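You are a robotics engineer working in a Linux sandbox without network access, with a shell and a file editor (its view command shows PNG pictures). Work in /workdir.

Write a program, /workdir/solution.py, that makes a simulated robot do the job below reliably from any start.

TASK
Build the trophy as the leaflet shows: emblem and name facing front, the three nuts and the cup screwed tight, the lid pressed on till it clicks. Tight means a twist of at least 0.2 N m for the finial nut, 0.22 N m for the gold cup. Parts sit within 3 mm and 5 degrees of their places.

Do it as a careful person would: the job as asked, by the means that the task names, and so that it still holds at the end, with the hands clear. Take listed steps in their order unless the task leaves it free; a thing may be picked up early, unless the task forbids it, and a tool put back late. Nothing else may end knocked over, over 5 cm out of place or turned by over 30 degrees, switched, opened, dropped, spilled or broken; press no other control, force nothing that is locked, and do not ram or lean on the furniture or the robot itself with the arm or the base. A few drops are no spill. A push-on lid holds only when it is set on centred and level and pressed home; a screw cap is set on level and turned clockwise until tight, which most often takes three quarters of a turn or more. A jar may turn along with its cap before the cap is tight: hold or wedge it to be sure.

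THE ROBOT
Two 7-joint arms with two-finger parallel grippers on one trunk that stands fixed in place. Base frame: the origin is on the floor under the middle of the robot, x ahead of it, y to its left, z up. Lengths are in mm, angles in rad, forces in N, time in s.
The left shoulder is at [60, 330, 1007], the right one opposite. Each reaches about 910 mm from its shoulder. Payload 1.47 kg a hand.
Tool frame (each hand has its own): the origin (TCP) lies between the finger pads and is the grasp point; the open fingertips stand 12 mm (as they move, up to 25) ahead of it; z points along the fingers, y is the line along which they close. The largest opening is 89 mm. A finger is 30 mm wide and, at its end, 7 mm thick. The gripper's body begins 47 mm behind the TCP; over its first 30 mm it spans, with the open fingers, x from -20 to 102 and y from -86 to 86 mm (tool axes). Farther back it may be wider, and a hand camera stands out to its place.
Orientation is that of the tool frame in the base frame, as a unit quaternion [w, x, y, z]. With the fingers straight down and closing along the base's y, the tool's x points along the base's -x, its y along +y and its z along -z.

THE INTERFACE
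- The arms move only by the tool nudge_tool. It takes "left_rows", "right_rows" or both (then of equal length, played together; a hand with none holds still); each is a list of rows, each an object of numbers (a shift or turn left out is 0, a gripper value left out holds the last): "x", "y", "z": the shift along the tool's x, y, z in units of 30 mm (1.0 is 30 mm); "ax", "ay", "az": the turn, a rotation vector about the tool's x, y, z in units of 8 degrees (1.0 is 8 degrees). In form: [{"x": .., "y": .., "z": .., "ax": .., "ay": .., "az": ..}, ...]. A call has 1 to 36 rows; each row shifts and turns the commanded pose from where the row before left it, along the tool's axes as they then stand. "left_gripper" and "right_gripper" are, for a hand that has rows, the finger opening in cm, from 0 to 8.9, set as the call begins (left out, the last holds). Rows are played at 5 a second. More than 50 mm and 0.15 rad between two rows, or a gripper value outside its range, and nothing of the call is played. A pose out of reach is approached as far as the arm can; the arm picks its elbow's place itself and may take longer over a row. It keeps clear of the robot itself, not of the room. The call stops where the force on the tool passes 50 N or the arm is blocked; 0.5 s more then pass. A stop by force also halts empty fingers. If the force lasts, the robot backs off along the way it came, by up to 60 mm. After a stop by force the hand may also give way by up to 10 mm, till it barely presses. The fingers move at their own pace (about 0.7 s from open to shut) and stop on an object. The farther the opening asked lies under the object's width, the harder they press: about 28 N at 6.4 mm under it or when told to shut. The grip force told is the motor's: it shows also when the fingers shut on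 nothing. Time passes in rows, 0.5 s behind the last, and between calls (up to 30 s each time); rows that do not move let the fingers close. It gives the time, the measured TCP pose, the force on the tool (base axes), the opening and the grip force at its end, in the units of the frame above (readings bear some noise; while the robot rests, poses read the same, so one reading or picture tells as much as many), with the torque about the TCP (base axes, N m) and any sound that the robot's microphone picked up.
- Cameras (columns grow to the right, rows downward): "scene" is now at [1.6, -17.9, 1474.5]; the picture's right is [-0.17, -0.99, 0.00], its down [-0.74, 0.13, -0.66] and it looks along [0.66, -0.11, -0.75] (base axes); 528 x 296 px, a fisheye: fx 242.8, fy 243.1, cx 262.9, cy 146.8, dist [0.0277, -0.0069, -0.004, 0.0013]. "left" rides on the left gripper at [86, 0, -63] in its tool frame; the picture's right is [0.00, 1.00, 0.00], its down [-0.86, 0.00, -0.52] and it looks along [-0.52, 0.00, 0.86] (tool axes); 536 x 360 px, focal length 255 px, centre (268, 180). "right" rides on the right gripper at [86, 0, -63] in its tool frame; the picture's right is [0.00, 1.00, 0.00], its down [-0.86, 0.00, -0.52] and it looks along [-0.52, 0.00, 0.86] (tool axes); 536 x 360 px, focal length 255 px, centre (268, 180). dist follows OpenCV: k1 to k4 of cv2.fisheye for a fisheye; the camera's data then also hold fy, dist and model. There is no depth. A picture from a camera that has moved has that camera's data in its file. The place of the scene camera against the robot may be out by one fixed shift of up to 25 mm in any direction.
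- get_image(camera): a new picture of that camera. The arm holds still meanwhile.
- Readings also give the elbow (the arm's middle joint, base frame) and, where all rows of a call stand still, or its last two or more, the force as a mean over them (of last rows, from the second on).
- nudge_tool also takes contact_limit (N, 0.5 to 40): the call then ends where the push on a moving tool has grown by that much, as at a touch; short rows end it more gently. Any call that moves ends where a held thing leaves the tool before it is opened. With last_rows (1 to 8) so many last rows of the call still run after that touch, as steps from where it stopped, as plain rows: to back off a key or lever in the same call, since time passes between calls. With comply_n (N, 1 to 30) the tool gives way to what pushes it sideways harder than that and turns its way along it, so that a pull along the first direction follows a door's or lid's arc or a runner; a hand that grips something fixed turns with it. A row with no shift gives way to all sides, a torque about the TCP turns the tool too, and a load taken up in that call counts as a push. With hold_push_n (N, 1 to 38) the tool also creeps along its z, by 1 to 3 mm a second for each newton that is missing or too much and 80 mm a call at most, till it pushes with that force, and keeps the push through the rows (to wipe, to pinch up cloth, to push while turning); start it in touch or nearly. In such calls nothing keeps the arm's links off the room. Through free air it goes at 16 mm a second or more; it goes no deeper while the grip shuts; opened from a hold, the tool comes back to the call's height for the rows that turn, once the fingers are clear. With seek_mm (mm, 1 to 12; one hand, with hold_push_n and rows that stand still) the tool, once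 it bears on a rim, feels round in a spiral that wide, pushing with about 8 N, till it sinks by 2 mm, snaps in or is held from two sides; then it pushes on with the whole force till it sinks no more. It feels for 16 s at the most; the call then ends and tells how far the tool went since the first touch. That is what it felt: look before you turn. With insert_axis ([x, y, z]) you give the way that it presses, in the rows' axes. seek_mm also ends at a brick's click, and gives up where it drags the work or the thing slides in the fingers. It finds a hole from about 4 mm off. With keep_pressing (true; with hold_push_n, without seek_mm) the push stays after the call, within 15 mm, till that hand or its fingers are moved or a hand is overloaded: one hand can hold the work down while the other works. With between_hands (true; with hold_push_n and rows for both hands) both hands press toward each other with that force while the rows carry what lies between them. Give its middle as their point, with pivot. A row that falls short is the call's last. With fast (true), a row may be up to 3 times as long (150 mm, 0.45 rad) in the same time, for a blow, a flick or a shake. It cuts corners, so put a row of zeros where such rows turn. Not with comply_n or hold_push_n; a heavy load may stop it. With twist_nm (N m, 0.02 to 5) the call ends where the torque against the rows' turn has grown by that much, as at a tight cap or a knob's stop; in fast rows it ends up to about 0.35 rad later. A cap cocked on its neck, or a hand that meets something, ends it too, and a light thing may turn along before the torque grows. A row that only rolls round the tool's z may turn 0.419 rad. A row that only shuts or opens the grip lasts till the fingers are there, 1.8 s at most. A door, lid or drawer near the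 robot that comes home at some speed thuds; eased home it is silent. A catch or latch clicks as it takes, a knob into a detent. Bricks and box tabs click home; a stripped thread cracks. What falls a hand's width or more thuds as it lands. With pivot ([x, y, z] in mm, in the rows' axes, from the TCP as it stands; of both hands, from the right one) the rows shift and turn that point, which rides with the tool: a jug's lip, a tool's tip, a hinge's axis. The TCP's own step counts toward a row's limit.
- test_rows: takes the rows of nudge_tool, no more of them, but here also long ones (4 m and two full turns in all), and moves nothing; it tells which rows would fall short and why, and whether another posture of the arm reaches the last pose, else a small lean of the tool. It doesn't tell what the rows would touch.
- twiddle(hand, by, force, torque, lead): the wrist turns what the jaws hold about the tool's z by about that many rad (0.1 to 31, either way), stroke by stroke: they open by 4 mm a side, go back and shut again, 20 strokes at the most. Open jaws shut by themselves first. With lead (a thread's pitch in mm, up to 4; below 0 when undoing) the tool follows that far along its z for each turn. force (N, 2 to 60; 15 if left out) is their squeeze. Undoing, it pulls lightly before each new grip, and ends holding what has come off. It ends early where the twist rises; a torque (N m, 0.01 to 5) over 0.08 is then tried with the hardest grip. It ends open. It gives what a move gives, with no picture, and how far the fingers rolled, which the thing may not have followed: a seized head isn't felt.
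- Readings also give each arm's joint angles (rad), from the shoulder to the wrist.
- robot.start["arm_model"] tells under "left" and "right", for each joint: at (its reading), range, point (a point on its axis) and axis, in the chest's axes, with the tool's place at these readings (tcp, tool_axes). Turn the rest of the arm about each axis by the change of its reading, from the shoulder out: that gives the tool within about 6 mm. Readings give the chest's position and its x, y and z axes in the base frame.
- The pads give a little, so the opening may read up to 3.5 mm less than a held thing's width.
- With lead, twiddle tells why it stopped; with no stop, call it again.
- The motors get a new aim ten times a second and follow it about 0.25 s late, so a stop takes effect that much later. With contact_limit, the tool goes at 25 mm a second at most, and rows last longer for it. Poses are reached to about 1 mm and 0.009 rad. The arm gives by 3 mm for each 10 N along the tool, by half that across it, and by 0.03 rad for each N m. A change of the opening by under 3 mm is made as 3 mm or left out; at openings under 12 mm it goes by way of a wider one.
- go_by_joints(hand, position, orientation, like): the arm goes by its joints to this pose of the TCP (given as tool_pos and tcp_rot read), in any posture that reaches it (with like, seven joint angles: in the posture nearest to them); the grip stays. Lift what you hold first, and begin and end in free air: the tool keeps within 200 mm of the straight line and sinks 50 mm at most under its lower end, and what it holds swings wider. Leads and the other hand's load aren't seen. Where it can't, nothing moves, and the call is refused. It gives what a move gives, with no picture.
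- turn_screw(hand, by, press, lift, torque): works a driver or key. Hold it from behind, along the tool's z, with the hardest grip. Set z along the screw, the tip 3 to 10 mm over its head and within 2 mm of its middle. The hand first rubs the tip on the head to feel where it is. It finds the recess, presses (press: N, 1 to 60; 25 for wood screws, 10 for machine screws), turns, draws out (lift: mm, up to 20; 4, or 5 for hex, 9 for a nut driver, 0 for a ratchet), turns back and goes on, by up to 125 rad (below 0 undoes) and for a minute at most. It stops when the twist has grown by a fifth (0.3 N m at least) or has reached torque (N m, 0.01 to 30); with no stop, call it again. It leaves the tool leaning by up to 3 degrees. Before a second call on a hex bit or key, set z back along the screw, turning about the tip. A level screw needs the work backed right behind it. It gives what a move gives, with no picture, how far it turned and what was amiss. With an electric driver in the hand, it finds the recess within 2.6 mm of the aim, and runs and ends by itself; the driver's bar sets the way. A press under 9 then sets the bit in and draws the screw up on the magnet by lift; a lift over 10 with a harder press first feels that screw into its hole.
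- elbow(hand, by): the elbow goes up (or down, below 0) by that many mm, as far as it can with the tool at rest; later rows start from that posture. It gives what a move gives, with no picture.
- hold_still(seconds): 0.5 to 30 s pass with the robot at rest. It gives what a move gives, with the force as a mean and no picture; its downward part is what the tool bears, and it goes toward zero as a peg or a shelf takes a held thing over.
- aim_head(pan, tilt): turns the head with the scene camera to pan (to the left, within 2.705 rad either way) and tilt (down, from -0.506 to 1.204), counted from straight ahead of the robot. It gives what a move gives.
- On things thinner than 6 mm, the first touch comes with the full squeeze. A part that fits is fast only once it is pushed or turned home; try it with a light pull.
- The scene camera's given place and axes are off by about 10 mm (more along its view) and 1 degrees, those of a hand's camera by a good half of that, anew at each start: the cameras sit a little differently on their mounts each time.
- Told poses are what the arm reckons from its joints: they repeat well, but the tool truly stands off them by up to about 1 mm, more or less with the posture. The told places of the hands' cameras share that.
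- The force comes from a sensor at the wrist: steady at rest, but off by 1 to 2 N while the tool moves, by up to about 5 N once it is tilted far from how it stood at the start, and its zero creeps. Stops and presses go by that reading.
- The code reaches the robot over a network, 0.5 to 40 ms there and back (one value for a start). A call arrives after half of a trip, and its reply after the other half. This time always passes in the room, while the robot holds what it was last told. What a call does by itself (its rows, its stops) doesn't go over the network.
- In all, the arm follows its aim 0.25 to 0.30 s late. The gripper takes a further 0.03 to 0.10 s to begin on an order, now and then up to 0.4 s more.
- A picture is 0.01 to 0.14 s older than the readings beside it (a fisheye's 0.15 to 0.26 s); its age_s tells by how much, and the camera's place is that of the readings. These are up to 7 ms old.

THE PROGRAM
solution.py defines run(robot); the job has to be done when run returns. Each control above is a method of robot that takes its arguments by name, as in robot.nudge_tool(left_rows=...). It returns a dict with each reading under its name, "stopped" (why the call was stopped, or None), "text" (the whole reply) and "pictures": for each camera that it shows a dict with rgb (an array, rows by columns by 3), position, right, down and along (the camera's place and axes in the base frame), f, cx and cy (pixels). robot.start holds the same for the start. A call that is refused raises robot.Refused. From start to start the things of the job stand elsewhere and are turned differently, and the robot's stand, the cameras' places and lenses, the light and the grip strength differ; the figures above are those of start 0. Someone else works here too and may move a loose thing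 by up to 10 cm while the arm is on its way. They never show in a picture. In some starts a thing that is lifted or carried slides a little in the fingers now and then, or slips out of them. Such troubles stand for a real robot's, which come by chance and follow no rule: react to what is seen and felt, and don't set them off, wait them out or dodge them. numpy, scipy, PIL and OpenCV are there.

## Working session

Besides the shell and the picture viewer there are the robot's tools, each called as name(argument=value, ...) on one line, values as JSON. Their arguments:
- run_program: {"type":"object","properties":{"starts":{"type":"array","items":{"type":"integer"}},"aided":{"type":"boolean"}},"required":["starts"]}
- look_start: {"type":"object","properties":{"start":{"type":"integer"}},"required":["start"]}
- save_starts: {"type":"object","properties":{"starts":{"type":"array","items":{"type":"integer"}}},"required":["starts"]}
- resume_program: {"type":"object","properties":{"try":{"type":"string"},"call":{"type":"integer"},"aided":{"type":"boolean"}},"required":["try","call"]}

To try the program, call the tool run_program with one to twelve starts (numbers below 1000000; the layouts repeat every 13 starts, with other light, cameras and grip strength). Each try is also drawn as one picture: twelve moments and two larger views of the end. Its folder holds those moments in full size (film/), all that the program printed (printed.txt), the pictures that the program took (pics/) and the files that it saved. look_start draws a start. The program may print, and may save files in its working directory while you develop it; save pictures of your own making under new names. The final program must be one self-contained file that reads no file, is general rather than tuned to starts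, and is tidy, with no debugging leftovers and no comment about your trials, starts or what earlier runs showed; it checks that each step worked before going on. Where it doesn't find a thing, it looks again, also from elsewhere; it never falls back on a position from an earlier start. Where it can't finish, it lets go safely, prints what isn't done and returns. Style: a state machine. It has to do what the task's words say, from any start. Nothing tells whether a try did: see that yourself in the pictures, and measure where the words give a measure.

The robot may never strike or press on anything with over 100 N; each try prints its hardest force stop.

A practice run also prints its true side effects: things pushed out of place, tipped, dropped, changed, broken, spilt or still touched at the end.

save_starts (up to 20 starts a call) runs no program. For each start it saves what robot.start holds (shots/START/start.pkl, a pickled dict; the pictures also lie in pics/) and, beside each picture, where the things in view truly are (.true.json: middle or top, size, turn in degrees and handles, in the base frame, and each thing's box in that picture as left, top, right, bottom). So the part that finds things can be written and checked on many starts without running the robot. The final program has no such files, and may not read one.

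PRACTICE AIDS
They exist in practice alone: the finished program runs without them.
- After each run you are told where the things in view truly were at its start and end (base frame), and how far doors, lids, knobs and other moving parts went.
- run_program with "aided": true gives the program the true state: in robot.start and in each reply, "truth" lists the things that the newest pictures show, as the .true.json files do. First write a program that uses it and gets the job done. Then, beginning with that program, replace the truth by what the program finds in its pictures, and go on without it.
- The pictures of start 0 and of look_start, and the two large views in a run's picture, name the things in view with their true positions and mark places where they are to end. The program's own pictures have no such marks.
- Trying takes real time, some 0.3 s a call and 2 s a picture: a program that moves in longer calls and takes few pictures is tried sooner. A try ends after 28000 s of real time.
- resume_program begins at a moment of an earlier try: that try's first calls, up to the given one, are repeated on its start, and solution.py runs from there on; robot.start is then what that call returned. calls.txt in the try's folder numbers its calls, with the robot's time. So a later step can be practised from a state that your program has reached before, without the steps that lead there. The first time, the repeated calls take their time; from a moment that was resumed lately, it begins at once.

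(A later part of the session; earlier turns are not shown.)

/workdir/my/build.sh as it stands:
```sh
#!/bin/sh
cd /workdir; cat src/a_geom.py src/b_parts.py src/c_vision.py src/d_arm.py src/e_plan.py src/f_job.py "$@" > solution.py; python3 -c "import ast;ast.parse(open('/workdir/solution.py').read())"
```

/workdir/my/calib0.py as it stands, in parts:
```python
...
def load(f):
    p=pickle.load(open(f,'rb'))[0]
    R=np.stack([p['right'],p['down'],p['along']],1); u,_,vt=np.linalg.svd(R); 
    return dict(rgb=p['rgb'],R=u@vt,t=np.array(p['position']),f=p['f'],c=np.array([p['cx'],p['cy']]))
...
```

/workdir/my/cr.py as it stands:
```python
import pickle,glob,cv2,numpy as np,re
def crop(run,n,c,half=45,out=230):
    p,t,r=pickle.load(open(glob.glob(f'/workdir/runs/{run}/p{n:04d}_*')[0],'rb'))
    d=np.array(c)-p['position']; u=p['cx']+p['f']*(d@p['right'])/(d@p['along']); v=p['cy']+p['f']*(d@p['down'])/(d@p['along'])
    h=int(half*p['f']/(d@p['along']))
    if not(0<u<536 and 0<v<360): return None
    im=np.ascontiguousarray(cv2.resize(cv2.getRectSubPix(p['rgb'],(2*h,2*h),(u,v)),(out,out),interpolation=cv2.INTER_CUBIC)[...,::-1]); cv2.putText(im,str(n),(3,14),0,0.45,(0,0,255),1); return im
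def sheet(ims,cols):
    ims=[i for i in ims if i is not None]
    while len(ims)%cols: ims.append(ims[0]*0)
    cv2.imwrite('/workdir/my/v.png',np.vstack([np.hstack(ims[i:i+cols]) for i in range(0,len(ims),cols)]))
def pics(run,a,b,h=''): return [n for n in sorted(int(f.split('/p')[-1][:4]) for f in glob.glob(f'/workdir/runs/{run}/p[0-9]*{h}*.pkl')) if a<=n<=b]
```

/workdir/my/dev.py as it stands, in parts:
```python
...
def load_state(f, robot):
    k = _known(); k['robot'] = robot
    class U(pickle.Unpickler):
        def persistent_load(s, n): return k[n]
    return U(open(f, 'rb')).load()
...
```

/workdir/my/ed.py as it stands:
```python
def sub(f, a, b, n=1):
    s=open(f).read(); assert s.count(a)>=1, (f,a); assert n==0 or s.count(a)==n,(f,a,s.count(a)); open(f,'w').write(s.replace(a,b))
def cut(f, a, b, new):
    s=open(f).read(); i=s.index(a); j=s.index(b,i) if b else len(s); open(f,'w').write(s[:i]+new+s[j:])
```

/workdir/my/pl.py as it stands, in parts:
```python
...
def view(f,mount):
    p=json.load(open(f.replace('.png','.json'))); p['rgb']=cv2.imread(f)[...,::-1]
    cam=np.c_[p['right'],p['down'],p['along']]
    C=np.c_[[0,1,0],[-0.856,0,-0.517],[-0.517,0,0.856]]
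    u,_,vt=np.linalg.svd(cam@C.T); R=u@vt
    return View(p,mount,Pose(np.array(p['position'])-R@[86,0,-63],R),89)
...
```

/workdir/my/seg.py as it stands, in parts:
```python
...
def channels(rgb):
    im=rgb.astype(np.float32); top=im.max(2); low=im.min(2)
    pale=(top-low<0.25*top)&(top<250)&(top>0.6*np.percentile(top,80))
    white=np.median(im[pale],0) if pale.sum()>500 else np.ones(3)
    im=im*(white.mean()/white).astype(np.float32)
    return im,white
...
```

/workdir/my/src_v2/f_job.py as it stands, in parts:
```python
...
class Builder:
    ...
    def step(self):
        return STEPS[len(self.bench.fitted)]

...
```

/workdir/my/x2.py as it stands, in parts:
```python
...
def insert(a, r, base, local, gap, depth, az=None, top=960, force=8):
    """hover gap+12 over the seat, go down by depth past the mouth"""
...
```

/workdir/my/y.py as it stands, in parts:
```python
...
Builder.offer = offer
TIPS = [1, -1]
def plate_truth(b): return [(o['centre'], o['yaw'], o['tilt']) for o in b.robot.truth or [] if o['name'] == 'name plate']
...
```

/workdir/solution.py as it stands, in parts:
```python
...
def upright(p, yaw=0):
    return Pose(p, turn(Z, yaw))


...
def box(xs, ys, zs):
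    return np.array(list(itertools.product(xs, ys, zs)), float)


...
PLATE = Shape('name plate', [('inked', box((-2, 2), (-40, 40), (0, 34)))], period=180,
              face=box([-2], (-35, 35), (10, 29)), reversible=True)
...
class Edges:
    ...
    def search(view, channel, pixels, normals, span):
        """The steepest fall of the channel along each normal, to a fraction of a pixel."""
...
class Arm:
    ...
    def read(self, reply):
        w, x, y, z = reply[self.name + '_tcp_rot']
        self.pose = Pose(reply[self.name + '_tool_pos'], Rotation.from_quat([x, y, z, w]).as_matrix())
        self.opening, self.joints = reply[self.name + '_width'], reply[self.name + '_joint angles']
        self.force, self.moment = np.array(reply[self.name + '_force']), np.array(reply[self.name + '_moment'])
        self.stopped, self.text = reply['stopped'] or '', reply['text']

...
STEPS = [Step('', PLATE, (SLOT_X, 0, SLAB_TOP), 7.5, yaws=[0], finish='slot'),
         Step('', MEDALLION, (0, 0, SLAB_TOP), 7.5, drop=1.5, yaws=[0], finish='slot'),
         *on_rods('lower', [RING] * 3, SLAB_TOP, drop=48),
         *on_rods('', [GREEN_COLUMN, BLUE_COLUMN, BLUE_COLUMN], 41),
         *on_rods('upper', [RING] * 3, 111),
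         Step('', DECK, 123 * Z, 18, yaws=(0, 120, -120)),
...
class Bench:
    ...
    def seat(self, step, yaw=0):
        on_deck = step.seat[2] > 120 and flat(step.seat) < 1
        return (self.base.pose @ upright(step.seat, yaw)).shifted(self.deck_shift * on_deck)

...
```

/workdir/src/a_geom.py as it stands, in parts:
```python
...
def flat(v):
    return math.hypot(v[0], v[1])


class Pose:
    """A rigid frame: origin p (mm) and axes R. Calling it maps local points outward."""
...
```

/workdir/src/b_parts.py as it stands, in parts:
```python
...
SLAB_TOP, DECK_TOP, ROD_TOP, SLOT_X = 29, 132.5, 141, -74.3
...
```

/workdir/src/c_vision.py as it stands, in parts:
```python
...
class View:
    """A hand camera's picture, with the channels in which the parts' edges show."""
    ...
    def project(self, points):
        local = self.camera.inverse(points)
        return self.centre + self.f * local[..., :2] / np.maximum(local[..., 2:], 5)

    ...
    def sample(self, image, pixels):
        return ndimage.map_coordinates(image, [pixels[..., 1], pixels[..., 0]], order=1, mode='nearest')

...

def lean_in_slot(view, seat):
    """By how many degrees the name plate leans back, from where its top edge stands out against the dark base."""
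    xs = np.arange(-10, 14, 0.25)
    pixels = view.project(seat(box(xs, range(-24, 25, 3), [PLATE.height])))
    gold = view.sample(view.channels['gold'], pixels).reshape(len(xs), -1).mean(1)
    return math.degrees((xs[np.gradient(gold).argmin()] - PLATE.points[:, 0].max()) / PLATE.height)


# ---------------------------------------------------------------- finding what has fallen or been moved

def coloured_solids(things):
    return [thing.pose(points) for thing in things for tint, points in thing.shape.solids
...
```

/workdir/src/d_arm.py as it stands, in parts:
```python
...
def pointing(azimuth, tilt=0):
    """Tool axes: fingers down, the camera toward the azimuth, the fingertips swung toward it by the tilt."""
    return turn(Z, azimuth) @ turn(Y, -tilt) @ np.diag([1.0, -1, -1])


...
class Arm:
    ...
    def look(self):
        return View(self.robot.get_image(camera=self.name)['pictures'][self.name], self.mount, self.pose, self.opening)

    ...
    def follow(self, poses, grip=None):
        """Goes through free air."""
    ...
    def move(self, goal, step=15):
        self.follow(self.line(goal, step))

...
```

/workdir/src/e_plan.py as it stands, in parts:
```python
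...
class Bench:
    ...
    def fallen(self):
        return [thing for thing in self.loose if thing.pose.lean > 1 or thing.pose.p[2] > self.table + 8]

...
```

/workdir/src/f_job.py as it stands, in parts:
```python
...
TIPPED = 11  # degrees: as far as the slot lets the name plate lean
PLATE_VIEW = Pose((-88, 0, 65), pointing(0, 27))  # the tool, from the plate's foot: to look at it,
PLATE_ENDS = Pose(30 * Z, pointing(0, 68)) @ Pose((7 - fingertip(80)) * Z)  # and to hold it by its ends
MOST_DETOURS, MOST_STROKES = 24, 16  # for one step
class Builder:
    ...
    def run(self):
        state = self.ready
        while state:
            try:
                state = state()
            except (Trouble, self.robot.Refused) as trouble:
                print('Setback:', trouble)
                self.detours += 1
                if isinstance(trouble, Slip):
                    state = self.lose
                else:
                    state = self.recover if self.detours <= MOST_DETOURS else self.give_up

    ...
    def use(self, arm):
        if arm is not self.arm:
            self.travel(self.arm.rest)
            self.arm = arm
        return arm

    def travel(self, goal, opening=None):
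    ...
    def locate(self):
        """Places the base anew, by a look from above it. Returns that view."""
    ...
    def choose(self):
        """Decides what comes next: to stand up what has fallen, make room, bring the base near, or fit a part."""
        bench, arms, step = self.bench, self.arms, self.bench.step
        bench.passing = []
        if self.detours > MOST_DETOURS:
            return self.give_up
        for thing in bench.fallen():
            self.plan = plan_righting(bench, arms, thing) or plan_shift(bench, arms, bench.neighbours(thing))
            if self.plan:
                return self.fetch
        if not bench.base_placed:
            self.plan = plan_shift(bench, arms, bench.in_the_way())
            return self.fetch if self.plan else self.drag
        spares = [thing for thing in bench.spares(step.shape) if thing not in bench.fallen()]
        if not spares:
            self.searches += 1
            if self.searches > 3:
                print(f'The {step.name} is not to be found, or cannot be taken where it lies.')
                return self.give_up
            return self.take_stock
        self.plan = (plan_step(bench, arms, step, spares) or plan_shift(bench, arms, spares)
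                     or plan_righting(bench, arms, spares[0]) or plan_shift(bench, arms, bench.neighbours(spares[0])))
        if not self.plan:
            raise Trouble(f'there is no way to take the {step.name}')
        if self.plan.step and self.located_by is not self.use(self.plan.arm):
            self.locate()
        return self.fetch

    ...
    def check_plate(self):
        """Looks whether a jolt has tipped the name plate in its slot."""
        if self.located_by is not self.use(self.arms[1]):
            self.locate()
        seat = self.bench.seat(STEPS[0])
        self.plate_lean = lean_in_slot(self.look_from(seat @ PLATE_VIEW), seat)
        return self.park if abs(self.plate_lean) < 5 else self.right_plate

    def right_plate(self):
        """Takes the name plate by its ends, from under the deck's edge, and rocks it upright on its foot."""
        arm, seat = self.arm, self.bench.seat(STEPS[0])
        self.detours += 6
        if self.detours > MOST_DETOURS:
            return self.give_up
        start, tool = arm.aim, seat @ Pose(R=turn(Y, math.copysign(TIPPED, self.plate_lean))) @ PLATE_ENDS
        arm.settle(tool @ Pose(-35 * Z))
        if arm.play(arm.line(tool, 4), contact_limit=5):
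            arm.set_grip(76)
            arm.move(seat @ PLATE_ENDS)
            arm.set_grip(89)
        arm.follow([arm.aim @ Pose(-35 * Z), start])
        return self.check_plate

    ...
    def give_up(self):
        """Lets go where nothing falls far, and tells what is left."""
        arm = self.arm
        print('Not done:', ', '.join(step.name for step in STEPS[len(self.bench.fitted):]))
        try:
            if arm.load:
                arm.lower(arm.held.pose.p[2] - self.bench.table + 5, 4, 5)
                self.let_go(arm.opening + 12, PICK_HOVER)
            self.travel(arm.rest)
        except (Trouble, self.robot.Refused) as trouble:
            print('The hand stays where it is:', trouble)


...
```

```bash
cd /workdir; python3 - <<'E'
import glob,re,collections,sys
import numpy as np
sys.path.insert(0,'/workdir')
from solution import STEPS
z=lambda m: float(re.search(r'> \[(.*?)\]',m).group(1).split(',')[2]); seen=collections.Counter()
for f in sorted(glob.glob('runs/030_*/log.txt'))+sorted(glob.glob('runs/029_*/log.txt')):
    L=open(f).read().split('\n')
    for i,l in enumerate(L):
        if l.startswith('== slide_on') and '020_' not in f:
            k=int(re.search(r'\[(\d+)\]',l).group(1)); j=i+1
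            while j<len(L) and 'gripp' not in L[j] and not L[j].startswith(('==','!!')): j+=1
            if 'gripp' in L[j]:
                s=STEPS[k]; h=s.entry+8-(z(L[i-1])-z(L[j-1]))-s.drop
                if h>4:
                    seen[s.shape,s.drop]+=1
                    print(f[5:17],s.name,round(h,1),j-i-1)
                    if seen[s.shape,s.drop]<2: print('\n'.join(m[:150] for m in L[i-1:j+1]))
E
```

```text
030_start39/ rear green column 30.5 5
369 nu l rows=1 > [692.4, -54.1, 960.2] F [0.4, 0.0, -0.4] Mz 0.0 w 26.8 t 664.4 
== slide_on [5]  
370 nu l rows=11 conta=5 > [692.2, -54.2, 943.7] F [-0.6, -0.2, -0.8] Mz 0.0 w 26.8 t 667.2 
371 nu l rows=1 > [692.0, -53.9, 945.5] F [-0.3, -0.1, -1.1] Mz 0.0 w 26.8 t 668.0 
372 nu l rows=32 conta=6 > [691.7, -54.0, 881.9] F [-0.1, 0.2, -0.7] Mz 0.0 w 26.8 t 673.3 TOUCH24
373 nu l rows=1 > [691.8, -54.0, 882.3] F [-2.5, 0.8, -2.1] Mz 0.01 w 26.8 t 674.1 
374 nu l rows=11 conta=6 > [691.7, -53.8, 882.7] F [0.1, 0.0, -0.4] Mz -0.01 w 26.8 t 675.2 TOUCH3
375 nu l rows=1 gripp=3.6 > [691.7, -54.7, 882.2] F [0.3, -0.1, -0.3] Mz -0.01 w 36.0 t 676.2 
030_start41/ upper rear ring 6.3 6
223 nu l rows=1 > [693.6, -55.8, 919.6] F [0.3, -0.1, -0.2] Mz -0.01 w 34.8 t 445.9 
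== slide_on [8]  
224 nu l rows=11 conta=5 > [693.0, -56.3, 909.6] F [-0.2, 0.0, 0.0] Mz 0.0 w 34.8 t 448.6 TOUCH11
225 nu l rows=1 hold_=8 seek_=4 > [691.8, -55.6, 897.2] F [1.2, 0.1, -0.6] Mz 0.0 w 34.8 t 452.1 the left tool went since the first touch: [-1.5, 0.6,
226 nu l rows=1 > [691.6, -55.8, 899.7] F [0.1, -0.2, -0.5] Mz 0.0 w 34.8 t 452.9 
227 nu l rows=7 conta=6 > [691.9, -55.4, 888.2] F [-0.2, 0.1, -0.2] Mz 0.0 w 34.8 t 454.6 TOUCH6
228 nu l rows=1 > [691.9, -55.6, 889.1] F [-2.4, 0.8, -1.3] Mz -0.01 w 34.8 t 455.4 
229 nu l rows=4 conta=6 > [691.9, -55.6, 887.9] F [-0.2, 0.0, -0.5] Mz -0.01 w 34.8 t 456.6 TOUCH3
230 nu l rows=1 gripp=4.5 > [692.6, -55.6, 887.9] F [0.2, -0.3, -0.1] Mz 0.0 w 44.9 t 457.6 
030_start43/ deck 5.8 5
281 nu r rows=1 > [635.3, -54.1, 926.2] F [0.0, 0.7, -3.0] Mz 0.02 w 33.2 t 528.3 
== slide_on [11]  
282 nu r rows=11 conta=5 > [635.8, -53.9, 910.7] F [0.1, 0.6, -3.1] Mz 0.02 w 33.2 t 531.1 
283 nu r rows=1 > [635.7, -54.0, 911.9] F [-0.1, 0.4, -2.9] Mz 0.02 w 33.2 t 531.9 
284 nu r rows=5 conta=6 > [635.9, -53.9, 905.7] F [-0.2, 0.8, -2.9] Mz 0.02 w 33.2 t 533.4 TOUCH5
285 nu r rows=1 > [635.9, -53.9, 907.2] F [0.0, 0.8, -3.2] Mz 0.02 w 33.2 t 534.2 
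286 nu r rows=3 conta=6 > [635.9, -53.7, 906.0] F [-0.2, 0.6, -3.1] Mz 0.02 w 33.2 t 535.3 TOUCH3
287 nu r rows=1 gripp=4.35 > [636.0, -53.7, 906.4] F [-0.1, 0.5, -0.4] Mz 0.02 w 44.0 t 536.3 
030_start44/ stem 29.2 5
514 nu r rows=1 > [634.7, -53.4, 965.6] F [-0.1, 0.1, -0.9] Mz 0.0 w 29.5 t 1229.1 
== slide_on [15]  
515 nu r rows=11 conta=5 > [634.8, -53.2, 948.8] F [-0.1, 0.4, -0.3] Mz 0.0 w 29.5 t 1231.8 
516 nu r rows=1 > [634.9, -53.1, 949.9] F [-0.1, 0.4, -0.4] Mz 0.0 w 29.5 t 1232.6 
517 nu r rows=13 conta=6 > [634.9, -53.0, 943.3] F [-0.7, 0.1, -0.5] Mz 0.0 w 29.5 t 1234.2 TOUCH5
518 nu r rows=1 > [634.9, -53.0, 945.0] F [-0.2, 0.4, -0.6] Mz 0.01 w 29.5 t 1234.9 
519 nu r rows=12 conta=6 > [635.1, -53.0, 943.3] F [-0.6, -0.1, -0.7] Mz 0.01 w 29.5 t 1236.2 TOUCH4
520 nu r rows=1 gripp=4.08 > [635.1, -53.0, 943.4] F [-0.3, 0.2, -0.4] Mz 0.0 w 40.7 t 1237.1 
030_start49/ lower right ring 51.0 5
224 nu l rows=1 > [606.8, -104.3, 916.7] F [-0.4, -0.7, 0.5] Mz 0.02 w 35.9 t 410.2 
== slide_on [3]  
225 nu l rows=11 conta=5 > [606.5, -104.6, 901.2] F [-0.1, -0.8, 0.2] Mz 0.03 w 35.9 t 413.0 
226 nu l rows=1 > [606.7, -104.5, 902.4] F [-0.2, -0.7, 0.3] Mz 0.03 w 35.9 t 413.7 
227 nu l rows=20 conta=6 > [606.2, -104.9, 895.8] F [-0.4, -0.7, 0.3] Mz 0.04 w 35.9 t 415.3 TOUCH5
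228 nu l rows=1 > [606.4, -104.7, 897.5] F [-0.3, -0.8, 0.1] Mz 0.03 w 35.9 t 416.0 
229 nu l rows=18 conta=6 > [606.4, -104.7, 895.7] F [-0.5, -1.1, -0.1] Mz 0.04 w 35.9 t 417.3 TOUCH4
230 nu l rows=1 gripp=4.5 > [606.4, -104.7, 895.9] F [-0.4, -0.8, 0.2] Mz 0.02 w 45.2 t 418.3 heard: thud
030_start49/ upper left ring 16.3 5
030_start51/ right blue column 15.9 9
197 nu l rows=1 > [605.9, -104.6, 959.3] F [0.7, -0.5, -0.7] Mz 0.0 w 26.1 t 354.1 
== slide_on [6]  
198 nu l rows=11 conta=5 > [606.0, -104.5, 944.9] F [0.7, -0.2, -1.0] Mz 0.0 w 26.1 t 356.9 
199 nu l rows=1 > [605.9, -105.1, 945.4] F [-1.3, 2.4, -0.9] Mz 0.0 w 26.1 t 358.4 
200 nu l rows=33 conta=6 > [605.6, -105.0, 912.7] F [-0.8, 2.3, -2.0] Mz 0.0 w 26.1 t 361.6 TOUCH13
201 nu l rows=1 > [606.1, -104.8, 915.0] F [-0.9, 1.2, -1.9] Mz 0.01 w 26.1 t 362.4 
202 nu l rows=22 conta=6 > [605.6, -104.8, 897.9] F [-0.4, 0.4, -0.9] Mz 0.01 w 26.1 t 364.6 TOUCH8
203 nu l rows=1 > [606.0, -104.7, 898.2] F [-1.1, 0.7, -1.6] Mz -0.01 w 26.1 t 365.3 
204 nu l rows=17 conta=6 > [605.6, -104.4, 883.4] F [-0.3, 0.0, -1.0] Mz 0.0 w 26.1 t 367.4 TOUCH8
205 nu l rows=1 > [605.6, -104.5, 883.4] F [0.1, 1.7, -2.1] Mz -0.01 w 26.1 t 368.2 
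206 nu l rows=12 conta=6 > [605.3, -104.4, 867.2] F [0.5, 0.1, -1.1] Mz 0.0 w 26.1 t 370.3 TOUCH8
207 nu l rows=1 gripp=3.6 > [606.4, -105.8, 866.8] F [0.6, -0.7, -0.7] Mz 0.01 w 36.0 t 371.3 
030_start51/ upper rear ring 16.8 5
030_start51/ upper right ring 16.1 5
030_start51/ upper left ring 17.1 5
029_start17/ upper left ring 17.0 4
029_start18/ lower rear ring 50.8 5
029_start18/ lower right ring 49.9 5
029_start18/ upper left ring 16.7 5
029_start25/ lower left ring 51.3 5
029_start28/ collar 4.5 5
481 nu r rows=1 > [634.1, -52.4, 964.0] F [-0.3, -0.3, 0.2] Mz 0.02 w 28.3 t 1042.7 
== slide_on [16]  
482 nu r rows=11 conta=5 > [634.2, -52.7, 947.4] F [-0.4, -0.1, 0.3] Mz 0.01 w 28.3 t 1045.5 
483 nu r rows=1 > [634.0, -52.9, 948.7] F [-0.4, 0.0, 0.0] Mz 0.01 w 28.3 t 1046.2 
484 nu r rows=5 conta=6 > [634.2, -52.5, 942.8] F [-0.1, 0.0, 0.1] Mz 0.01 w 28.3 t 1047.9 TOUCH5
485 nu r rows=1 > [634.2, -52.9, 944.3] F [0.0, 0.2, 0.2] Mz 0.01 w 28.3 t 1048.6 
486 nu r rows=3 conta=6 > [634.2, -52.7, 942.8] F [-0.3, -0.1, 0.3] Mz 0.01 w 28.3 t 1049.9 TOUCH3
487 nu r rows=1 gripp=3.9 > [634.2, -52.7, 942.9] F [-0.2, -0.1, 0.3] Mz 0.01 w 38.7 t 1050.9 
029_start32/ upper right ring 15.7 5
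029_start37/ lower rear ring 55.2 4
```

```bash
cd /workdir; python3 - <<'E'
import glob,re
import numpy as np
for f in sorted(glob.glob('runs/0[0-3]*/log.txt')):
    L=open(f).read().split('\n'); st=''
    for i,l in enumerate(L):
        if l.startswith('=='): st=l.split()[1]
        if l.startswith('!! TROUBLE') and 'left the fingers' in l:
            m=re.search(r'> \[(.*?)\]',L[i-1])
            if m:
                p=np.array(eval(m.group(1))); print(f[5:8]+f[14:16],st,l.split()[3][:5],int(np.hypot(p[0]-635,p[1]+54)),end=' | ')
E
```

```text
02314 set_down ring 171 | 02318 offer ring 53 | 02318 set_down ring 175 | 02429 set_down nut 98 | 02429 offer name 396 | 02430 offer blue 136 | 02436 set_down nut 295 | 02436 offer nut 306 | 02436 offer nut 218 | 02436 fetch nut 201 | 02436 offer nut 202 | 02914 offer ring 239 | 02918 fetch ring 161 | 02918 fetch deck 225 | 02923 set_down nut 405 | 02923 fetch nut 301 | 02934 offer lid 339 | 03039 set_down nut 333 | 03046 fetch blue 213 | 03048 set_down nut 238 | 03048 offer ring 55 | 03048 offer nut 383 | 03048 offer lid 235 | 03051 offer blue 162 | 03051 offer nut 101 | 03051 offer nut 140 | 03911 fetch medal 14 | 
```

```bash
cd /workdir; python3 - <<'E'
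import sys; sys.path.insert(0,'my')
from ed import *
J='src/f_job.py'
sub(J,'''        if not spares:
            self.searches += 1
            if self.searches > 3:
                print(f'The {step.name} is not to be found, or cannot be taken where it lies.')
''','''        wedged = [thing for thing in bench.fallen() if thing.bottom > bench.table + SLAB_TOP - 1]
        if wedged or not spares:
            self.searches += 1
            if self.searches > 3:
                print(f'A {wedged[0].shape.name} lies on the trophy where the fingers cannot get at it.' if wedged
                      else f'The {step.name} is not to be found, or cannot be taken where it lies.')
''')
E
echo "RESUME = '/workdir/runs/030_start39/s0695_inspect.pkl'" > my/z.py; my/build.sh my/dev.py my/y.py my/z.py; tail -4 runs/030_start39/calls.txt
```

```text
695 1396.3 s nudge_tool
696 1397.6 s nudge_tool
697 1397.7 s get_image
698 1401.6 s nudge_tool
```

resume_program(try="030_start39", call=695, aided=true)

```text
start 39: the program ran to its end; ended at 1459 s after 44 calls; force stops 0; side effects: none; picture: runs/040_start39/film.png
truly, at the start (base frame, mm): gold ring middle [610.0, 43.0, 746.0], turned -80.0 degrees; gold ring middle [735.0, 105.0, 746.0], turned -94.0 degrees; blue column middle [805.0, 133.0, 775.0], turned -73.0 degrees; gold ring middle [643.0, 120.0, 746.0], turned -88.0 degrees; gold ring middle [604.0, 177.0, 746.0], turned -105.0 degrees; blue column middle [742.0, 160.0, 775.0], turned -92.0 degrees; gold ring middle [590.0, 259.0, 746.0], turned -96.0 degrees; gold ring middle [687.0, 255.0, 746.0], turned -69.0 degrees; green column middle [768.0, 261.0, 775.0], turned -88.0 degrees; emblem medallion middle [800.0, 346.0, 768.0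], turned -120.0 degrees; name plate middle [665.0, 365.0, 763.0], turned -94.0 degrees; trophy deck middle [747.0, -228.0, 774.0], turned -83.0 degrees; cup stem middle [612.0, -295.0, 753.0], turned -101.0 degrees; green collar middle [675.0, -383.0, 745.0], turned -90.0 degrees; finial nut middle [596.0, -123.0, 753.0], turned -65.0 degrees; finial nut middle [594.0, -182.0, 753.0], turned -85.0 degrees
truly, at the end (base frame, mm): gold ring middle [606.0, -4.0, 775.0], turned -78.0 degrees; gold ring middle [692.0, -55.0, 857.0], turned -109.0 degrees; blue column middle [606.0, -4.0, 816.0], turned -88.0 degrees; gold ring middle [692.0, -55.0, 775.0], turned -101.0 degrees; gold ring middle [605.0, -105.0, 775.0], turned -113.0 degrees; blue column middle [606.0, -105.0, 816.0], turned -120.0 degrees; gold ring middle [606.0, -4.0, 857.0], turned -111.0 degrees; gold ring middle [606.0, -105.0, 857.0], turned -84.0 degrees; green column middle [692.0, -55.0, 816.0], turned -116.0 degrees; emblem medallion middle [634.0, -55.0, 797.0], turned -90.0 degrees; name plate middle [564.0, -54.0, 786.0], turned -90.0 degrees; trophy deck middle [635.0, -54.0, 897.0], turned -90.0 degrees; cup stem middle [635.0, -54.0, 900.0], turned -72.0 degrees; finial nut middle [606.0, -4.0, 886.0], turned 69.0 degrees; finial nut middle [605.0, -105.0, 886.0], turned 146.0 degrees; finial nut middle [692.0, -55.0, 886.0], turned 84.0 degrees
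Fitted: lid
Not done:
```

```bash
cd /workdir; R=$(ls -d runs/*start39 | tail -1); echo $R; sed -n '/== check_plate/,$p' $R/log.txt | cut -c1-170
```

```text
runs/040_start39
== check_plate [19]  
698 nu r rows=12 gripp=8.9 > [472.6, -53.5, 833.7] F [0.5, 0.5, 0.0] Mz -0.04 w 88.8 t 1402.0 
699 picture right
   plate lean -16.0 [([561.0, -55.0, 786.0], -91.0, 0)] [560.5 -54.3 769. ]
== right_plate [19]  
700 nu r rows=7 > [512.4, -54.2, 806.9] F [2.2, 1.0, 0.0] Mz -0.14 w 88.8 t 1404.8 
701 nu r rows=9 conta=5 > [546.9, -53.4, 800.8] F [2.0, 0.9, -0.2] Mz -0.12 w 88.8 t 1408.0 
702 nu r rows=1 gripp=7.6 > [546.9, -53.4, 800.8] F [2.0, 0.8, -0.2] Mz -0.11 w 80.0 t 1409.0 
703 nu r rows=2 > [552.2, -54.0, 803.3] F [1.7, 0.9, 2.1] Mz -0.14 w 80.0 t 1409.9 
704 nu r rows=1 gripp=8.9 > [553.0, -54.0, 802.8] F [1.9, 0.9, 0.0] Mz -0.13 w 88.8 t 1410.9 
705 nu r rows=6 > [473.6, -55.2, 834.0] F [0.5, 0.8, 0.0] Mz -0.06 w 88.8 t 1413.5 
== check_plate [19]  
706 nu r rows=1 > [473.4, -54.0, 854.3] F [0.3, 0.5, 0.0] Mz -0.03 w 88.8 t 1415.0 
707 nu r rows=2 gripp=8.9 > [472.3, -53.3, 834.2] F [0.8, 0.7, -0.1] Mz -0.04 w 88.8 t 1416.0 
708 picture right
   plate lean -16.9 [([564.0, -54.0, 786.0], -90.0, 11)] [560.5 -54.3 769. ]
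== right_plate [19]  
709 nu r rows=7 > [512.7, -53.4, 806.4] F [2.4, 1.0, -0.1] Mz -0.14 w 88.8 t 1418.3 
710 nu r rows=1 > [511.5, -54.7, 807.5] F [2.2, 1.1, -0.1] Mz -0.16 w 88.8 t 1419.1 
711 nu r rows=1 > [512.0, -54.3, 806.2] F [2.1, 0.9, -0.1] Mz -0.15 w 88.8 t 1419.8 
712 nu r rows=9 conta=5 > [546.4, -54.0, 799.3] F [2.0, 1.1, -0.2] Mz -0.14 w 88.8 t 1422.2 
713 nu r rows=1 gripp=7.6 > [546.3, -54.0, 799.4] F [2.1, 1.1, -0.2] Mz -0.15 w 76.0 t 1423.2 
714 nu r rows=2 > [553.0, -53.6, 802.6] F [1.3, 2.3, 1.8] Mz -0.13 w 80.0 t 1425.2 
715 nu r rows=1 gripp=8.9 > [553.2, -54.6, 801.6] F [1.9, 0.9, -0.1] Mz -0.13 w 88.8 t 1426.2 
716 nu r rows=6 > [472.5, -54.2, 833.1] F [0.7, 0.7, 0.0] Mz -0.04 w 88.8 t 1428.0 
== check_plate [19]  
717 nu r rows=1 > [471.5, -54.4, 853.8] F [0.5, 0.7, -0.4] Mz -0.05 w 88.8 t 1428.7 
718 nu r rows=2 gripp=8.9 > [473.2, -53.9, 833.9] F [0.7, 0.6, 0.1] Mz -0.05 w 88.8 t 1429.7 
719 picture right
   plate lean -16.4 [([564.0, -54.0, 786.0], -90.0, 11)] [560.5 -54.3 769. ]
== right_plate [19]  
720 nu r rows=7 > [512.3, -54.3, 807.2] F [2.2, 0.8, -0.1] Mz -0.12 w 88.8 t 1431.9 
721 nu r rows=9 conta=5 > [546.8, -54.3, 800.2] F [2.2, 1.0, -0.1] Mz -0.14 w 88.8 t 1434.3 
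722 nu r rows=1 gripp=7.6 > [546.7, -54.2, 800.1] F [2.3, 0.9, -0.1] Mz -0.13 w 76.0 t 1435.3 
723 nu r rows=2 > [549.6, -53.9, 801.7] F [-4.6, 0.7, 1.8] Mz -0.56 w 80.0 t 1436.8 
724 nu r rows=1 gripp=8.9 > [549.7, -54.1, 802.0] F [1.8, 1.0, -0.2] Mz -0.14 w 88.8 t 1438.2 
725 nu r rows=6 > [472.9, -53.7, 834.1] F [0.8, 0.7, -0.1] Mz -0.04 w 88.8 t 1440.1 
== check_plate [19]  
726 nu r rows=1 > [473.3, -54.2, 854.0] F [0.7, 0.7, -0.1] Mz -0.05 w 88.8 t 1440.9 
727 nu r rows=2 gripp=8.9 > [473.4, -54.4, 834.3] F [0.7, 0.7, -0.2] Mz -0.04 w 88.8 t 1441.8 
728 picture right
   plate lean -16.0 [([564.0, -54.0, 786.0], -90.0, 11)] [560.5 -54.3 769. ]
== right_plate [19]  
729 nu r rows=7 > [512.9, -54.1, 806.6] F [2.2, 1.0, -0.1] Mz -0.15 w 88.8 t 1444.0 
730 nu r rows=1 > [512.0, -54.4, 806.6] F [2.3, 1.0, -0.4] Mz -0.16 w 88.8 t 1444.9 
731 nu r rows=9 conta=5 > [547.0, -54.9, 800.6] F [2.2, 0.9, -0.2] Mz -0.14 w 88.8 t 1447.3 
732 nu r rows=1 gripp=7.6 > [547.0, -54.9, 800.6] F [2.2, 0.9, -0.4] Mz -0.14 w 75.6 t 1448.2 
733 nu r rows=2 > [549.4, -54.5, 801.9] F [-5.1, 0.0, 1.3] Mz -0.61 w 79.6 t 1449.7 
734 nu r rows=1 gripp=8.9 > [549.3, -54.3, 802.2] F [1.7, 0.9, 0.0] Mz -0.12 w 88.4 t 1451.1 
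735 nu r rows=6 > [473.6, -54.3, 833.9] F [0.6, 0.8, -0.2] Mz -0.05 w 88.4 t 1452.9 
== check_plate [19]  
736 nu r rows=1 > [473.6, -55.2, 854.6] F [0.5, 0.8, -0.4] Mz -0.05 w 88.4 t 1453.7 
737 nu r rows=2 gripp=8.9 > [473.0, -53.2, 833.6] F [0.6, 0.6, -0.2] Mz -0.04 w 88.4 t 1454.6 
738 picture right
   plate lean -16.0 [([564.0, -54.0, 786.0], -90.0, 11)] [560.5 -54.3 769. ]
== right_plate [19]  
== give_up [19]  
739 nu r rows=18 > [589.9, -519.6, 1020.7] F [-0.1, 0.2, -0.5] Mz 0.0 w 88.4 t 1459.1 
END real 1554 cpu 2
```

```bash
cd /workdir; python3 - <<'E'
import sys; sys.path.insert(0,'/workdir/my')
from cr import *
sheet([crop('040_start39',n,(560,-54,790),65,600) for n in (699,708)],2)
E
```

```text
(no output)
```

View /workdir/my/v.png

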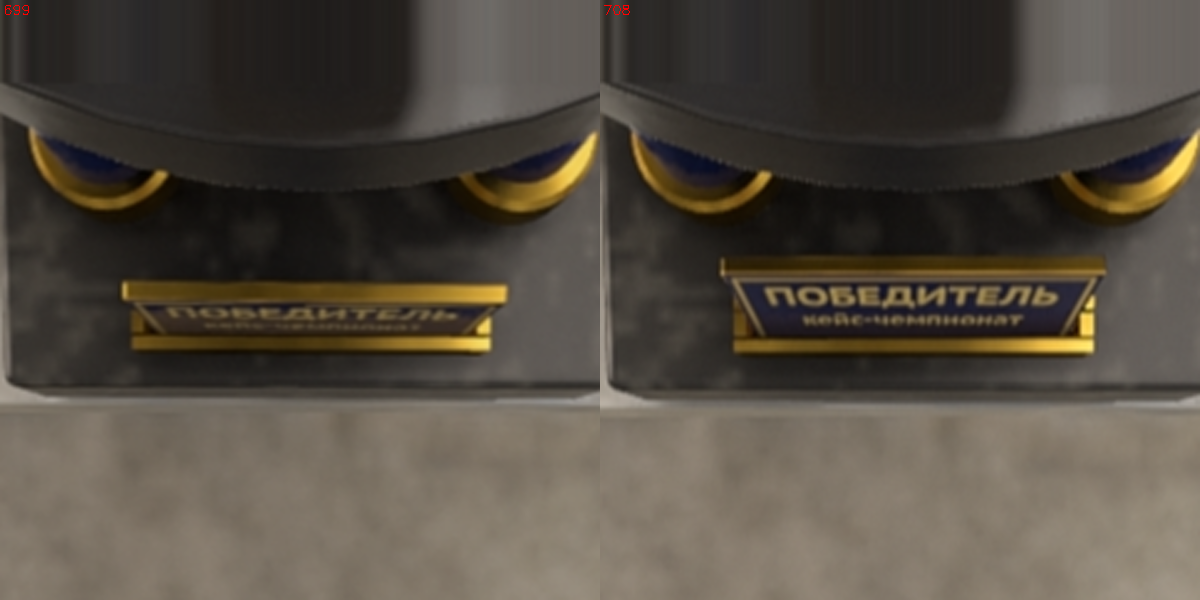

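```bash
cd /workdir; python3 - <<'E'
import sys; sys.path.insert(0,'my')
from ed import *
cut('src/c_vision.py','def lean_in_slot','\n\n# ---------------------------------------------------------------- finding what has fallen','''def lean_in_slot(view, seat):
    """By how many degrees the name plate leans back, from where its gold ends against the dark base."""
    xs = np.arange(-12, 12, 0.2)
    pixels = view.project(seat(box(xs, range(-20, 21, 2), [PLATE.height])))
    gold = view.sample(view.channels['gold'], pixels).reshape(len(xs), -1).mean(1)
    edge = xs[gold >= 0.7 * gold[-1] + 0.3 * gold.max()].max(initial=xs[0])
    return math.degrees((edge - PLATE.points[:, 0].max()) / PLATE.height)
''')
sub('src/f_job.py',"abs(self.plate_lean) < 5 ","abs(self.plate_lean) < TIPPED / 2 ")
sub('src/f_job.py',"""        self.detours += 6
        if self.detours > MOST_DETOURS:
            return self.give_up
""","""        self.detours += 1
        if self.detours > 4:
            return self.give_up
""")
sub('src/f_job.py',"""        print('Not done:', ', '.join(step.name for step in STEPS[len(self.bench.fitted):]))
""","""        left = [step.name for step in STEPS[len(self.bench.fitted):]]
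        print('Not done:', ', '.join(left) or 'setting the name plate upright and drawing the hand back')
""")
E
my/build.sh my/dev.py my/y.py my/z.py; cat > my/t32.py <<'E'
import sys,glob,pickle; sys.path.insert(0,'/workdir')
import solution as S
globals().update({k:v for k,v in S.__dict__.items() if k[:2]!='__'})
n,st,d=S.load_state('/workdir/runs/030_start39/s0695_inspect.pkl',None)
a=d['arms'][1]
for f in sorted(glob.glob('/workdir/runs/%s/p0*'%sys.argv[1]))[1:]:
    p,t,r=pickle.load(open(f,'rb')); a.read(r); v=View(p,a.mount,a.pose,89); seat=upright((560.5,-54.3,769))
    xs=np.arange(-12,12,1.); g=v.sample(v.channels['gold'],v.project(seat(box(xs,range(-20,21,2),[34])))).reshape(len(xs),-1).mean(1)
    print(round(lean_in_slot(v,seat),1),[o['tilt'] for o in t if o['name']=='name plate'],(g*100).astype(int))
E
python3 my/t32.py 040_start39
```

```text
2.0 [0] [ 8 31 42 43 32 15 13 14 16 13 12 29 46 48 41 22  2 -1 -1 -1 -1 -1 -1 -1]
10.4 [11] [ 24  41  48  38  11  -7   3  12   0 -18  -4  13  16  12   2   5  22  37
  43  36  21   3  -1  -1]
10.1 [11] [ 23  42  51  42  19  -6   4  15   3 -19  -4  13  16  14   2   6  27  38
  40  34  18   1   0   0]
11.1 [11] [ 15  39  50  46  28  -4  -3  10   6 -16 -12   9  16  16   6   6  18  29
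  40  38  26   9   0   0]
10.8 [11] [ 14  39  49  46  28  -3  -1  12   9 -15 -13   9  17  16   5   2  19  34
  42  36  24   5   0  -1]
```

resume_program(try="030_start39", call=695, aided=true)

```text
start 39: the program ran to its end; ended at 1445 s after 36 calls; force stops 0; side effects: none; picture: runs/041_start39/film.png
truly, at the start (base frame, mm): gold ring middle [610.0, 43.0, 746.0], turned -80.0 degrees; gold ring middle [735.0, 105.0, 746.0], turned -94.0 degrees; blue column middle [805.0, 133.0, 775.0], turned -73.0 degrees; gold ring middle [643.0, 120.0, 746.0], turned -88.0 degrees; gold ring middle [604.0, 177.0, 746.0], turned -105.0 degrees; blue column middle [742.0, 160.0, 775.0], turned -92.0 degrees; gold ring middle [590.0, 259.0, 746.0], turned -96.0 degrees; gold ring middle [687.0, 255.0, 746.0], turned -69.0 degrees; green column middle [768.0, 261.0, 775.0], turned -88.0 degrees; emblem medallion middle [800.0, 346.0, 768.0], turned -120.0 degrees; name plate middle [665.0, 365.0, 763.0], turned -94.0 degrees; trophy deck middle [747.0, -228.0, 774.0], turned -83.0 degrees; cup stem middle [612.0, -295.0, 753.0], turned -101.0 degrees; green collar middle [675.0, -383.0, 745.0], turned -90.0 degrees; finial nut middle [596.0, -123.0, 753.0], turned -65.0 degrees; finial nut middle [594.0, -182.0, 753.0], turned -85.0 degrees
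truly, at the end (base frame, mm): blue column middle [606.0, -4.0, 816.0], turned -88.0 degrees; blue column middle [606.0, -105.0, 816.0], turned -120.0 degrees; name plate middle [559.0, -55.0, 786.0], turned -90.0 degrees; trophy deck middle [635.0, -54.0, 897.0], turned -90.0 degrees; cup stem middle [635.0, -54.0, 900.0], turned -72.0 degrees; finial nut middle [606.0, -4.0, 886.0], turned 69.0 degrees; finial nut middle [605.0, -105.0, 886.0], turned 146.0 degrees; gold cup middle [635.0, -54.0, 956.0], turned -90.0 degrees; cup lid middle [635.0, -54.0, 1001.0], turned -87.0 degrees; plate holder middle [664.0, 366.0, 747.0], turned -96.0 degrees
Fitted: lid
The trophy is built.
```

```bash
cd /workdir; R=$(ls -d runs/*start39 | tail -1); echo $R; sed -n '/== check_plate/,$p' $R/log.txt | grep -v " nu \|picture"| cut -c1-170; python3 my/t32.py $(basename $R)
```

```text
runs/041_start39
== check_plate [19]  
   plate lean 2.0 [([561.0, -55.0, 786.0], -91.0, 0)] [560.5 -54.3 769. ]
#### TIP 1
   joints [0.675, 0.466, 0.038, 2.276, -2.26, 0.922, 2.8]
   joints [0.588, 0.421, 0.024, 2.187, -2.122, 0.592, 2.58]
   joints [0.489, 0.155, 0.115, 2.382, -0.946, 0.344, 1.463]
== check_plate [19]  
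   plate lean 11.1 [([564.0, -55.0, 786.0], -90.0, 11)] [560.5 -54.3 769. ]
== right_plate [19]  
== check_plate [19]  
   plate lean 0.7 [([561.0, -54.0, 786.0], -90.0, 0)] [560.5 -54.3 769. ]
#### TIP -1
   joints [0.749, 0.464, -0.035, 2.274, -2.255, 0.895, 2.817]
   joints [0.826, 0.574, -0.026, 2.314, -2.29, 1.232, 2.957]
   joints [0.557, 0.154, 0.047, 2.388, -0.946, 0.337, 1.471]
== check_plate [19]  
   plate lean -3.4 [([559.0, -55.0, 786.0], -90.0, 11)] [560.5 -54.3 769. ]
== park [19]  
END real 48 cpu 2
2.0 [0] [ 8 32 43 42 31 13 12 13 16 12 12 32 48 48 40 19  0 -1 -1 -1 -1 -1 -1 -1]
11.1 [11] [  9  38  50  48  32  -3  -4  12  10 -14 -14   8  17  16   7   2  17  32
  44  40  27   8   0  -1]
0.7 [0] [19 36 44 37 22 12 12 12 12 11 27 45 50 45 27  4 -1 -1 -1 -1 -1 -1 -1 -1]
-3.4 [11] [ 8 22 30 30 33 48 58 64 60 52 38 34 21  3 -1 -1 -1 -2 -2 -2 -2 -2 -2 -1]
```

```bash
cd /workdir; python3 - <<'E'
import sys; sys.path.insert(0,'my')
from ed import *
J='src/f_job.py'
sub(J,"Pose((-88, 0, 65), pointing(0, 27))","Pose((-105, 0, 50), pointing(0, 42))")
sub(J,"pointing(0, 68)","pointing(0, 65)")
cut(J,"        if self.located_by is not self.use(self.arms[1]):","        return self.park if","""        arm = self.use(self.arms[1])
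        if self.located_by is not arm:
            self.locate()
        seat = self.bench.seat(STEPS[0])
        if flat(arm.aim.p - seat(PLATE_VIEW.p)) > 10:
            self.travel(seat @ PLATE_VIEW, 89)
        arm.move(seat @ PLATE_VIEW)  # the wrist bends further here than it may in travel
        self.plate_lean = lean_in_slot(arm.look(), seat)
""")
sub(J,"        start, tool = arm.aim, seat @ Pose(R=turn","        tool = seat @ Pose(R=turn")
sub(J,"arm.follow([arm.aim @ Pose(-35 * Z), start])","arm.follow([arm.aim @ Pose(-35 * Z), seat @ PLATE_VIEW])")
E
sed -n '/def inspect/,/def choose/p;/def recover/,/def park/p' src/f_job.py | head -5; sed -i 's/TIPS = \[1, -1\]/TIPS = [1, -1, -1, 1]/' my/y.py; my/build.sh my/dev.py my/y.py my/z.py
```

```text
    def inspect(self):
        """Looks at the trophy; a step counts as done when its part is seen at its seat."""
        bench, step = self.bench, self.bench.step
        bench.seated = bench.seated and step.shape in bench.missing()
        if bench.seated:
```

resume_program(try="030_start39", call=695, aided=true)

```text
start 39: the program ran to its end; ended at 1493 s after 76 calls; force stops 0; side effects: none; picture: runs/042_start39/film.png
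truly, at the start (base frame, mm): gold ring middle [610.0, 43.0, 746.0], turned -80.0 degrees; gold ring middle [735.0, 105.0, 746.0], turned -94.0 degrees; blue column middle [805.0, 133.0, 775.0], turned -73.0 degrees; gold ring middle [643.0, 120.0, 746.0], turned -88.0 degrees; gold ring middle [604.0, 177.0, 746.0], turned -105.0 degrees; blue column middle [742.0, 160.0, 775.0], turned -92.0 degrees; gold ring middle [590.0, 259.0, 746.0], turned -96.0 degrees; gold ring middle [687.0, 255.0, 746.0], turned -69.0 degrees; green column middle [768.0, 261.0, 775.0], turned -88.0 degrees; emblem medallion middle [800.0, 346.0, 768.0], turned -120.0 degrees; name plate middle [665.0, 365.0, 763.0], turned -94.0 degrees; trophy deck middle [747.0, -228.0, 774.0], turned -83.0 degrees; cup stem middle [612.0, -295.0, 753.0], turned -101.0 degrees; green collar middle [675.0, -383.0, 745.0], turned -90.0 degrees; finial nut middle [596.0, -123.0, 753.0], turned -65.0 degrees; finial nut middle [594.0, -182.0, 753.0], turned -85.0 degrees
truly, at the end (base frame, mm): blue column middle [606.0, -5.0, 816.0], turned -88.0 degrees; blue column middle [606.0, -105.0, 816.0], turned -120.0 degrees; name plate middle [561.0, -55.0, 786.0], turned -90.0 degrees; trophy deck middle [635.0, -54.0, 897.0], turned -90.0 degrees; cup stem middle [635.0, -54.0, 900.0], turned -72.0 degrees; finial nut middle [606.0, -4.0, 886.0], turned 69.0 degrees; finial nut middle [605.0, -105.0, 886.0], turned 146.0 degrees; gold cup middle [635.0, -54.0, 956.0], turned -90.0 degrees; cup lid middle [635.0, -54.0, 1001.0], turned -87.0 degrees; plate holder middle [664.0, 366.0, 747.0], turned -96.0 degrees
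Fitted: lid
The trophy is built.
```

```bash
cd /workdir; R=$(ls -d runs/*start39 | tail -1); echo $R; sed -n '/== check_plate/,$p' $R/log.txt | grep -v " nu \|picture\|== check"| cut -c1-170; tail -4 $R/log.txt | cut -c1-170; python3 my/t32.py $(basename $R) | head -4
```

```text
runs/042_start39
   plate lean 1.7 [([561.0, -55.0, 786.0], -91.0, 0)] [560.5 -54.3 769. ]
#### TIP 1
   joints [0.55, 0.449, 0.148, 2.271, -2.251, 0.878, 2.733]
   joints [0.469, 0.419, 0.131, 2.175, -2.051, 0.564, 2.471]
   joints [0.503, 0.169, 0.192, 2.433, -1.716, 0.478, 2.265]
   plate lean 11.5 [([564.0, -55.0, 786.0], -90.0, 11)] [560.5 -54.3 769. ]
== right_plate [19]  
   plate lean 1.3 [([561.0, -55.0, 786.0], -90.0, 0)] [560.5 -54.3 769. ]
#### TIP -1
   joints [0.543, 0.449, 0.154, 2.269, -2.248, 0.876, 2.73]
   joints [0.653, 0.543, 0.129, 2.318, -2.309, 1.206, 2.883]
   joints [0.517, 0.166, 0.176, 2.433, -1.71, 0.471, 2.258]
   plate lean -7.1 [([559.0, -55.0, 786.0], -90.0, 11)] [560.5 -54.3 769. ]
== right_plate [19]  
   plate lean 2.7 [([562.0, -55.0, 786.0], -90.0, 0)] [560.5 -54.3 769. ]
#### TIP -1
   joints [0.559, 0.45, 0.14, 2.267, -2.243, 0.876, 2.731]
   joints [0.641, 0.548, 0.141, 2.318, -2.311, 1.215, 2.878]
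   joints [0.503, 0.168, 0.192, 2.435, -1.712, 0.473, 2.258]
   plate lean -7.4 [([559.0, -55.0, 786.0], -90.0, 11)] [560.5 -54.3 769. ]
== right_plate [19]  
   plate lean 2.4 [([562.0, -55.0, 786.0], -90.0, 0)] [560.5 -54.3 769. ]
#### TIP 1
   joints [0.55, 0.449, 0.15, 2.269, -2.243, 0.88, 2.731]
   joints [0.469, 0.422, 0.133, 2.173, -2.054, 0.569, 2.475]
   joints [0.501, 0.168, 0.194, 2.433, -1.712, 0.478, 2.262]
   plate lean 11.1 [([564.0, -55.0, 786.0], -90.0, 11)] [560.5 -54.3 769. ]
== right_plate [19]  
   plate lean 1.3 [([561.0, -55.0, 786.0], -90.0, 0)] [560.5 -54.3 769. ]
== park [19]  
END real 120 cpu 2
   plate lean 1.3 [([561.0, -55.0, 786.0], -90.0, 0)] [560.5 -54.3 769. ]
== park [19]  
771 nu r rows=22 > [588.7, -519.4, 1020.2] F [-0.1, 0.7, -0.6] Mz 0.0 w 88.8 t 1493.2 
END real 120 cpu 2
1.3 [0] [ -8 -24 -13   6  14  14  13   3   0  11  24  33  40  39  28  13   2   1
   1   1   1   2   2   2]
11.5 [11] [ 13  14  -2 -27 -34 -25  -1  11  14  11  15  14   2 -14   3  16  22  29
  42  40  28  13   3   2]
```

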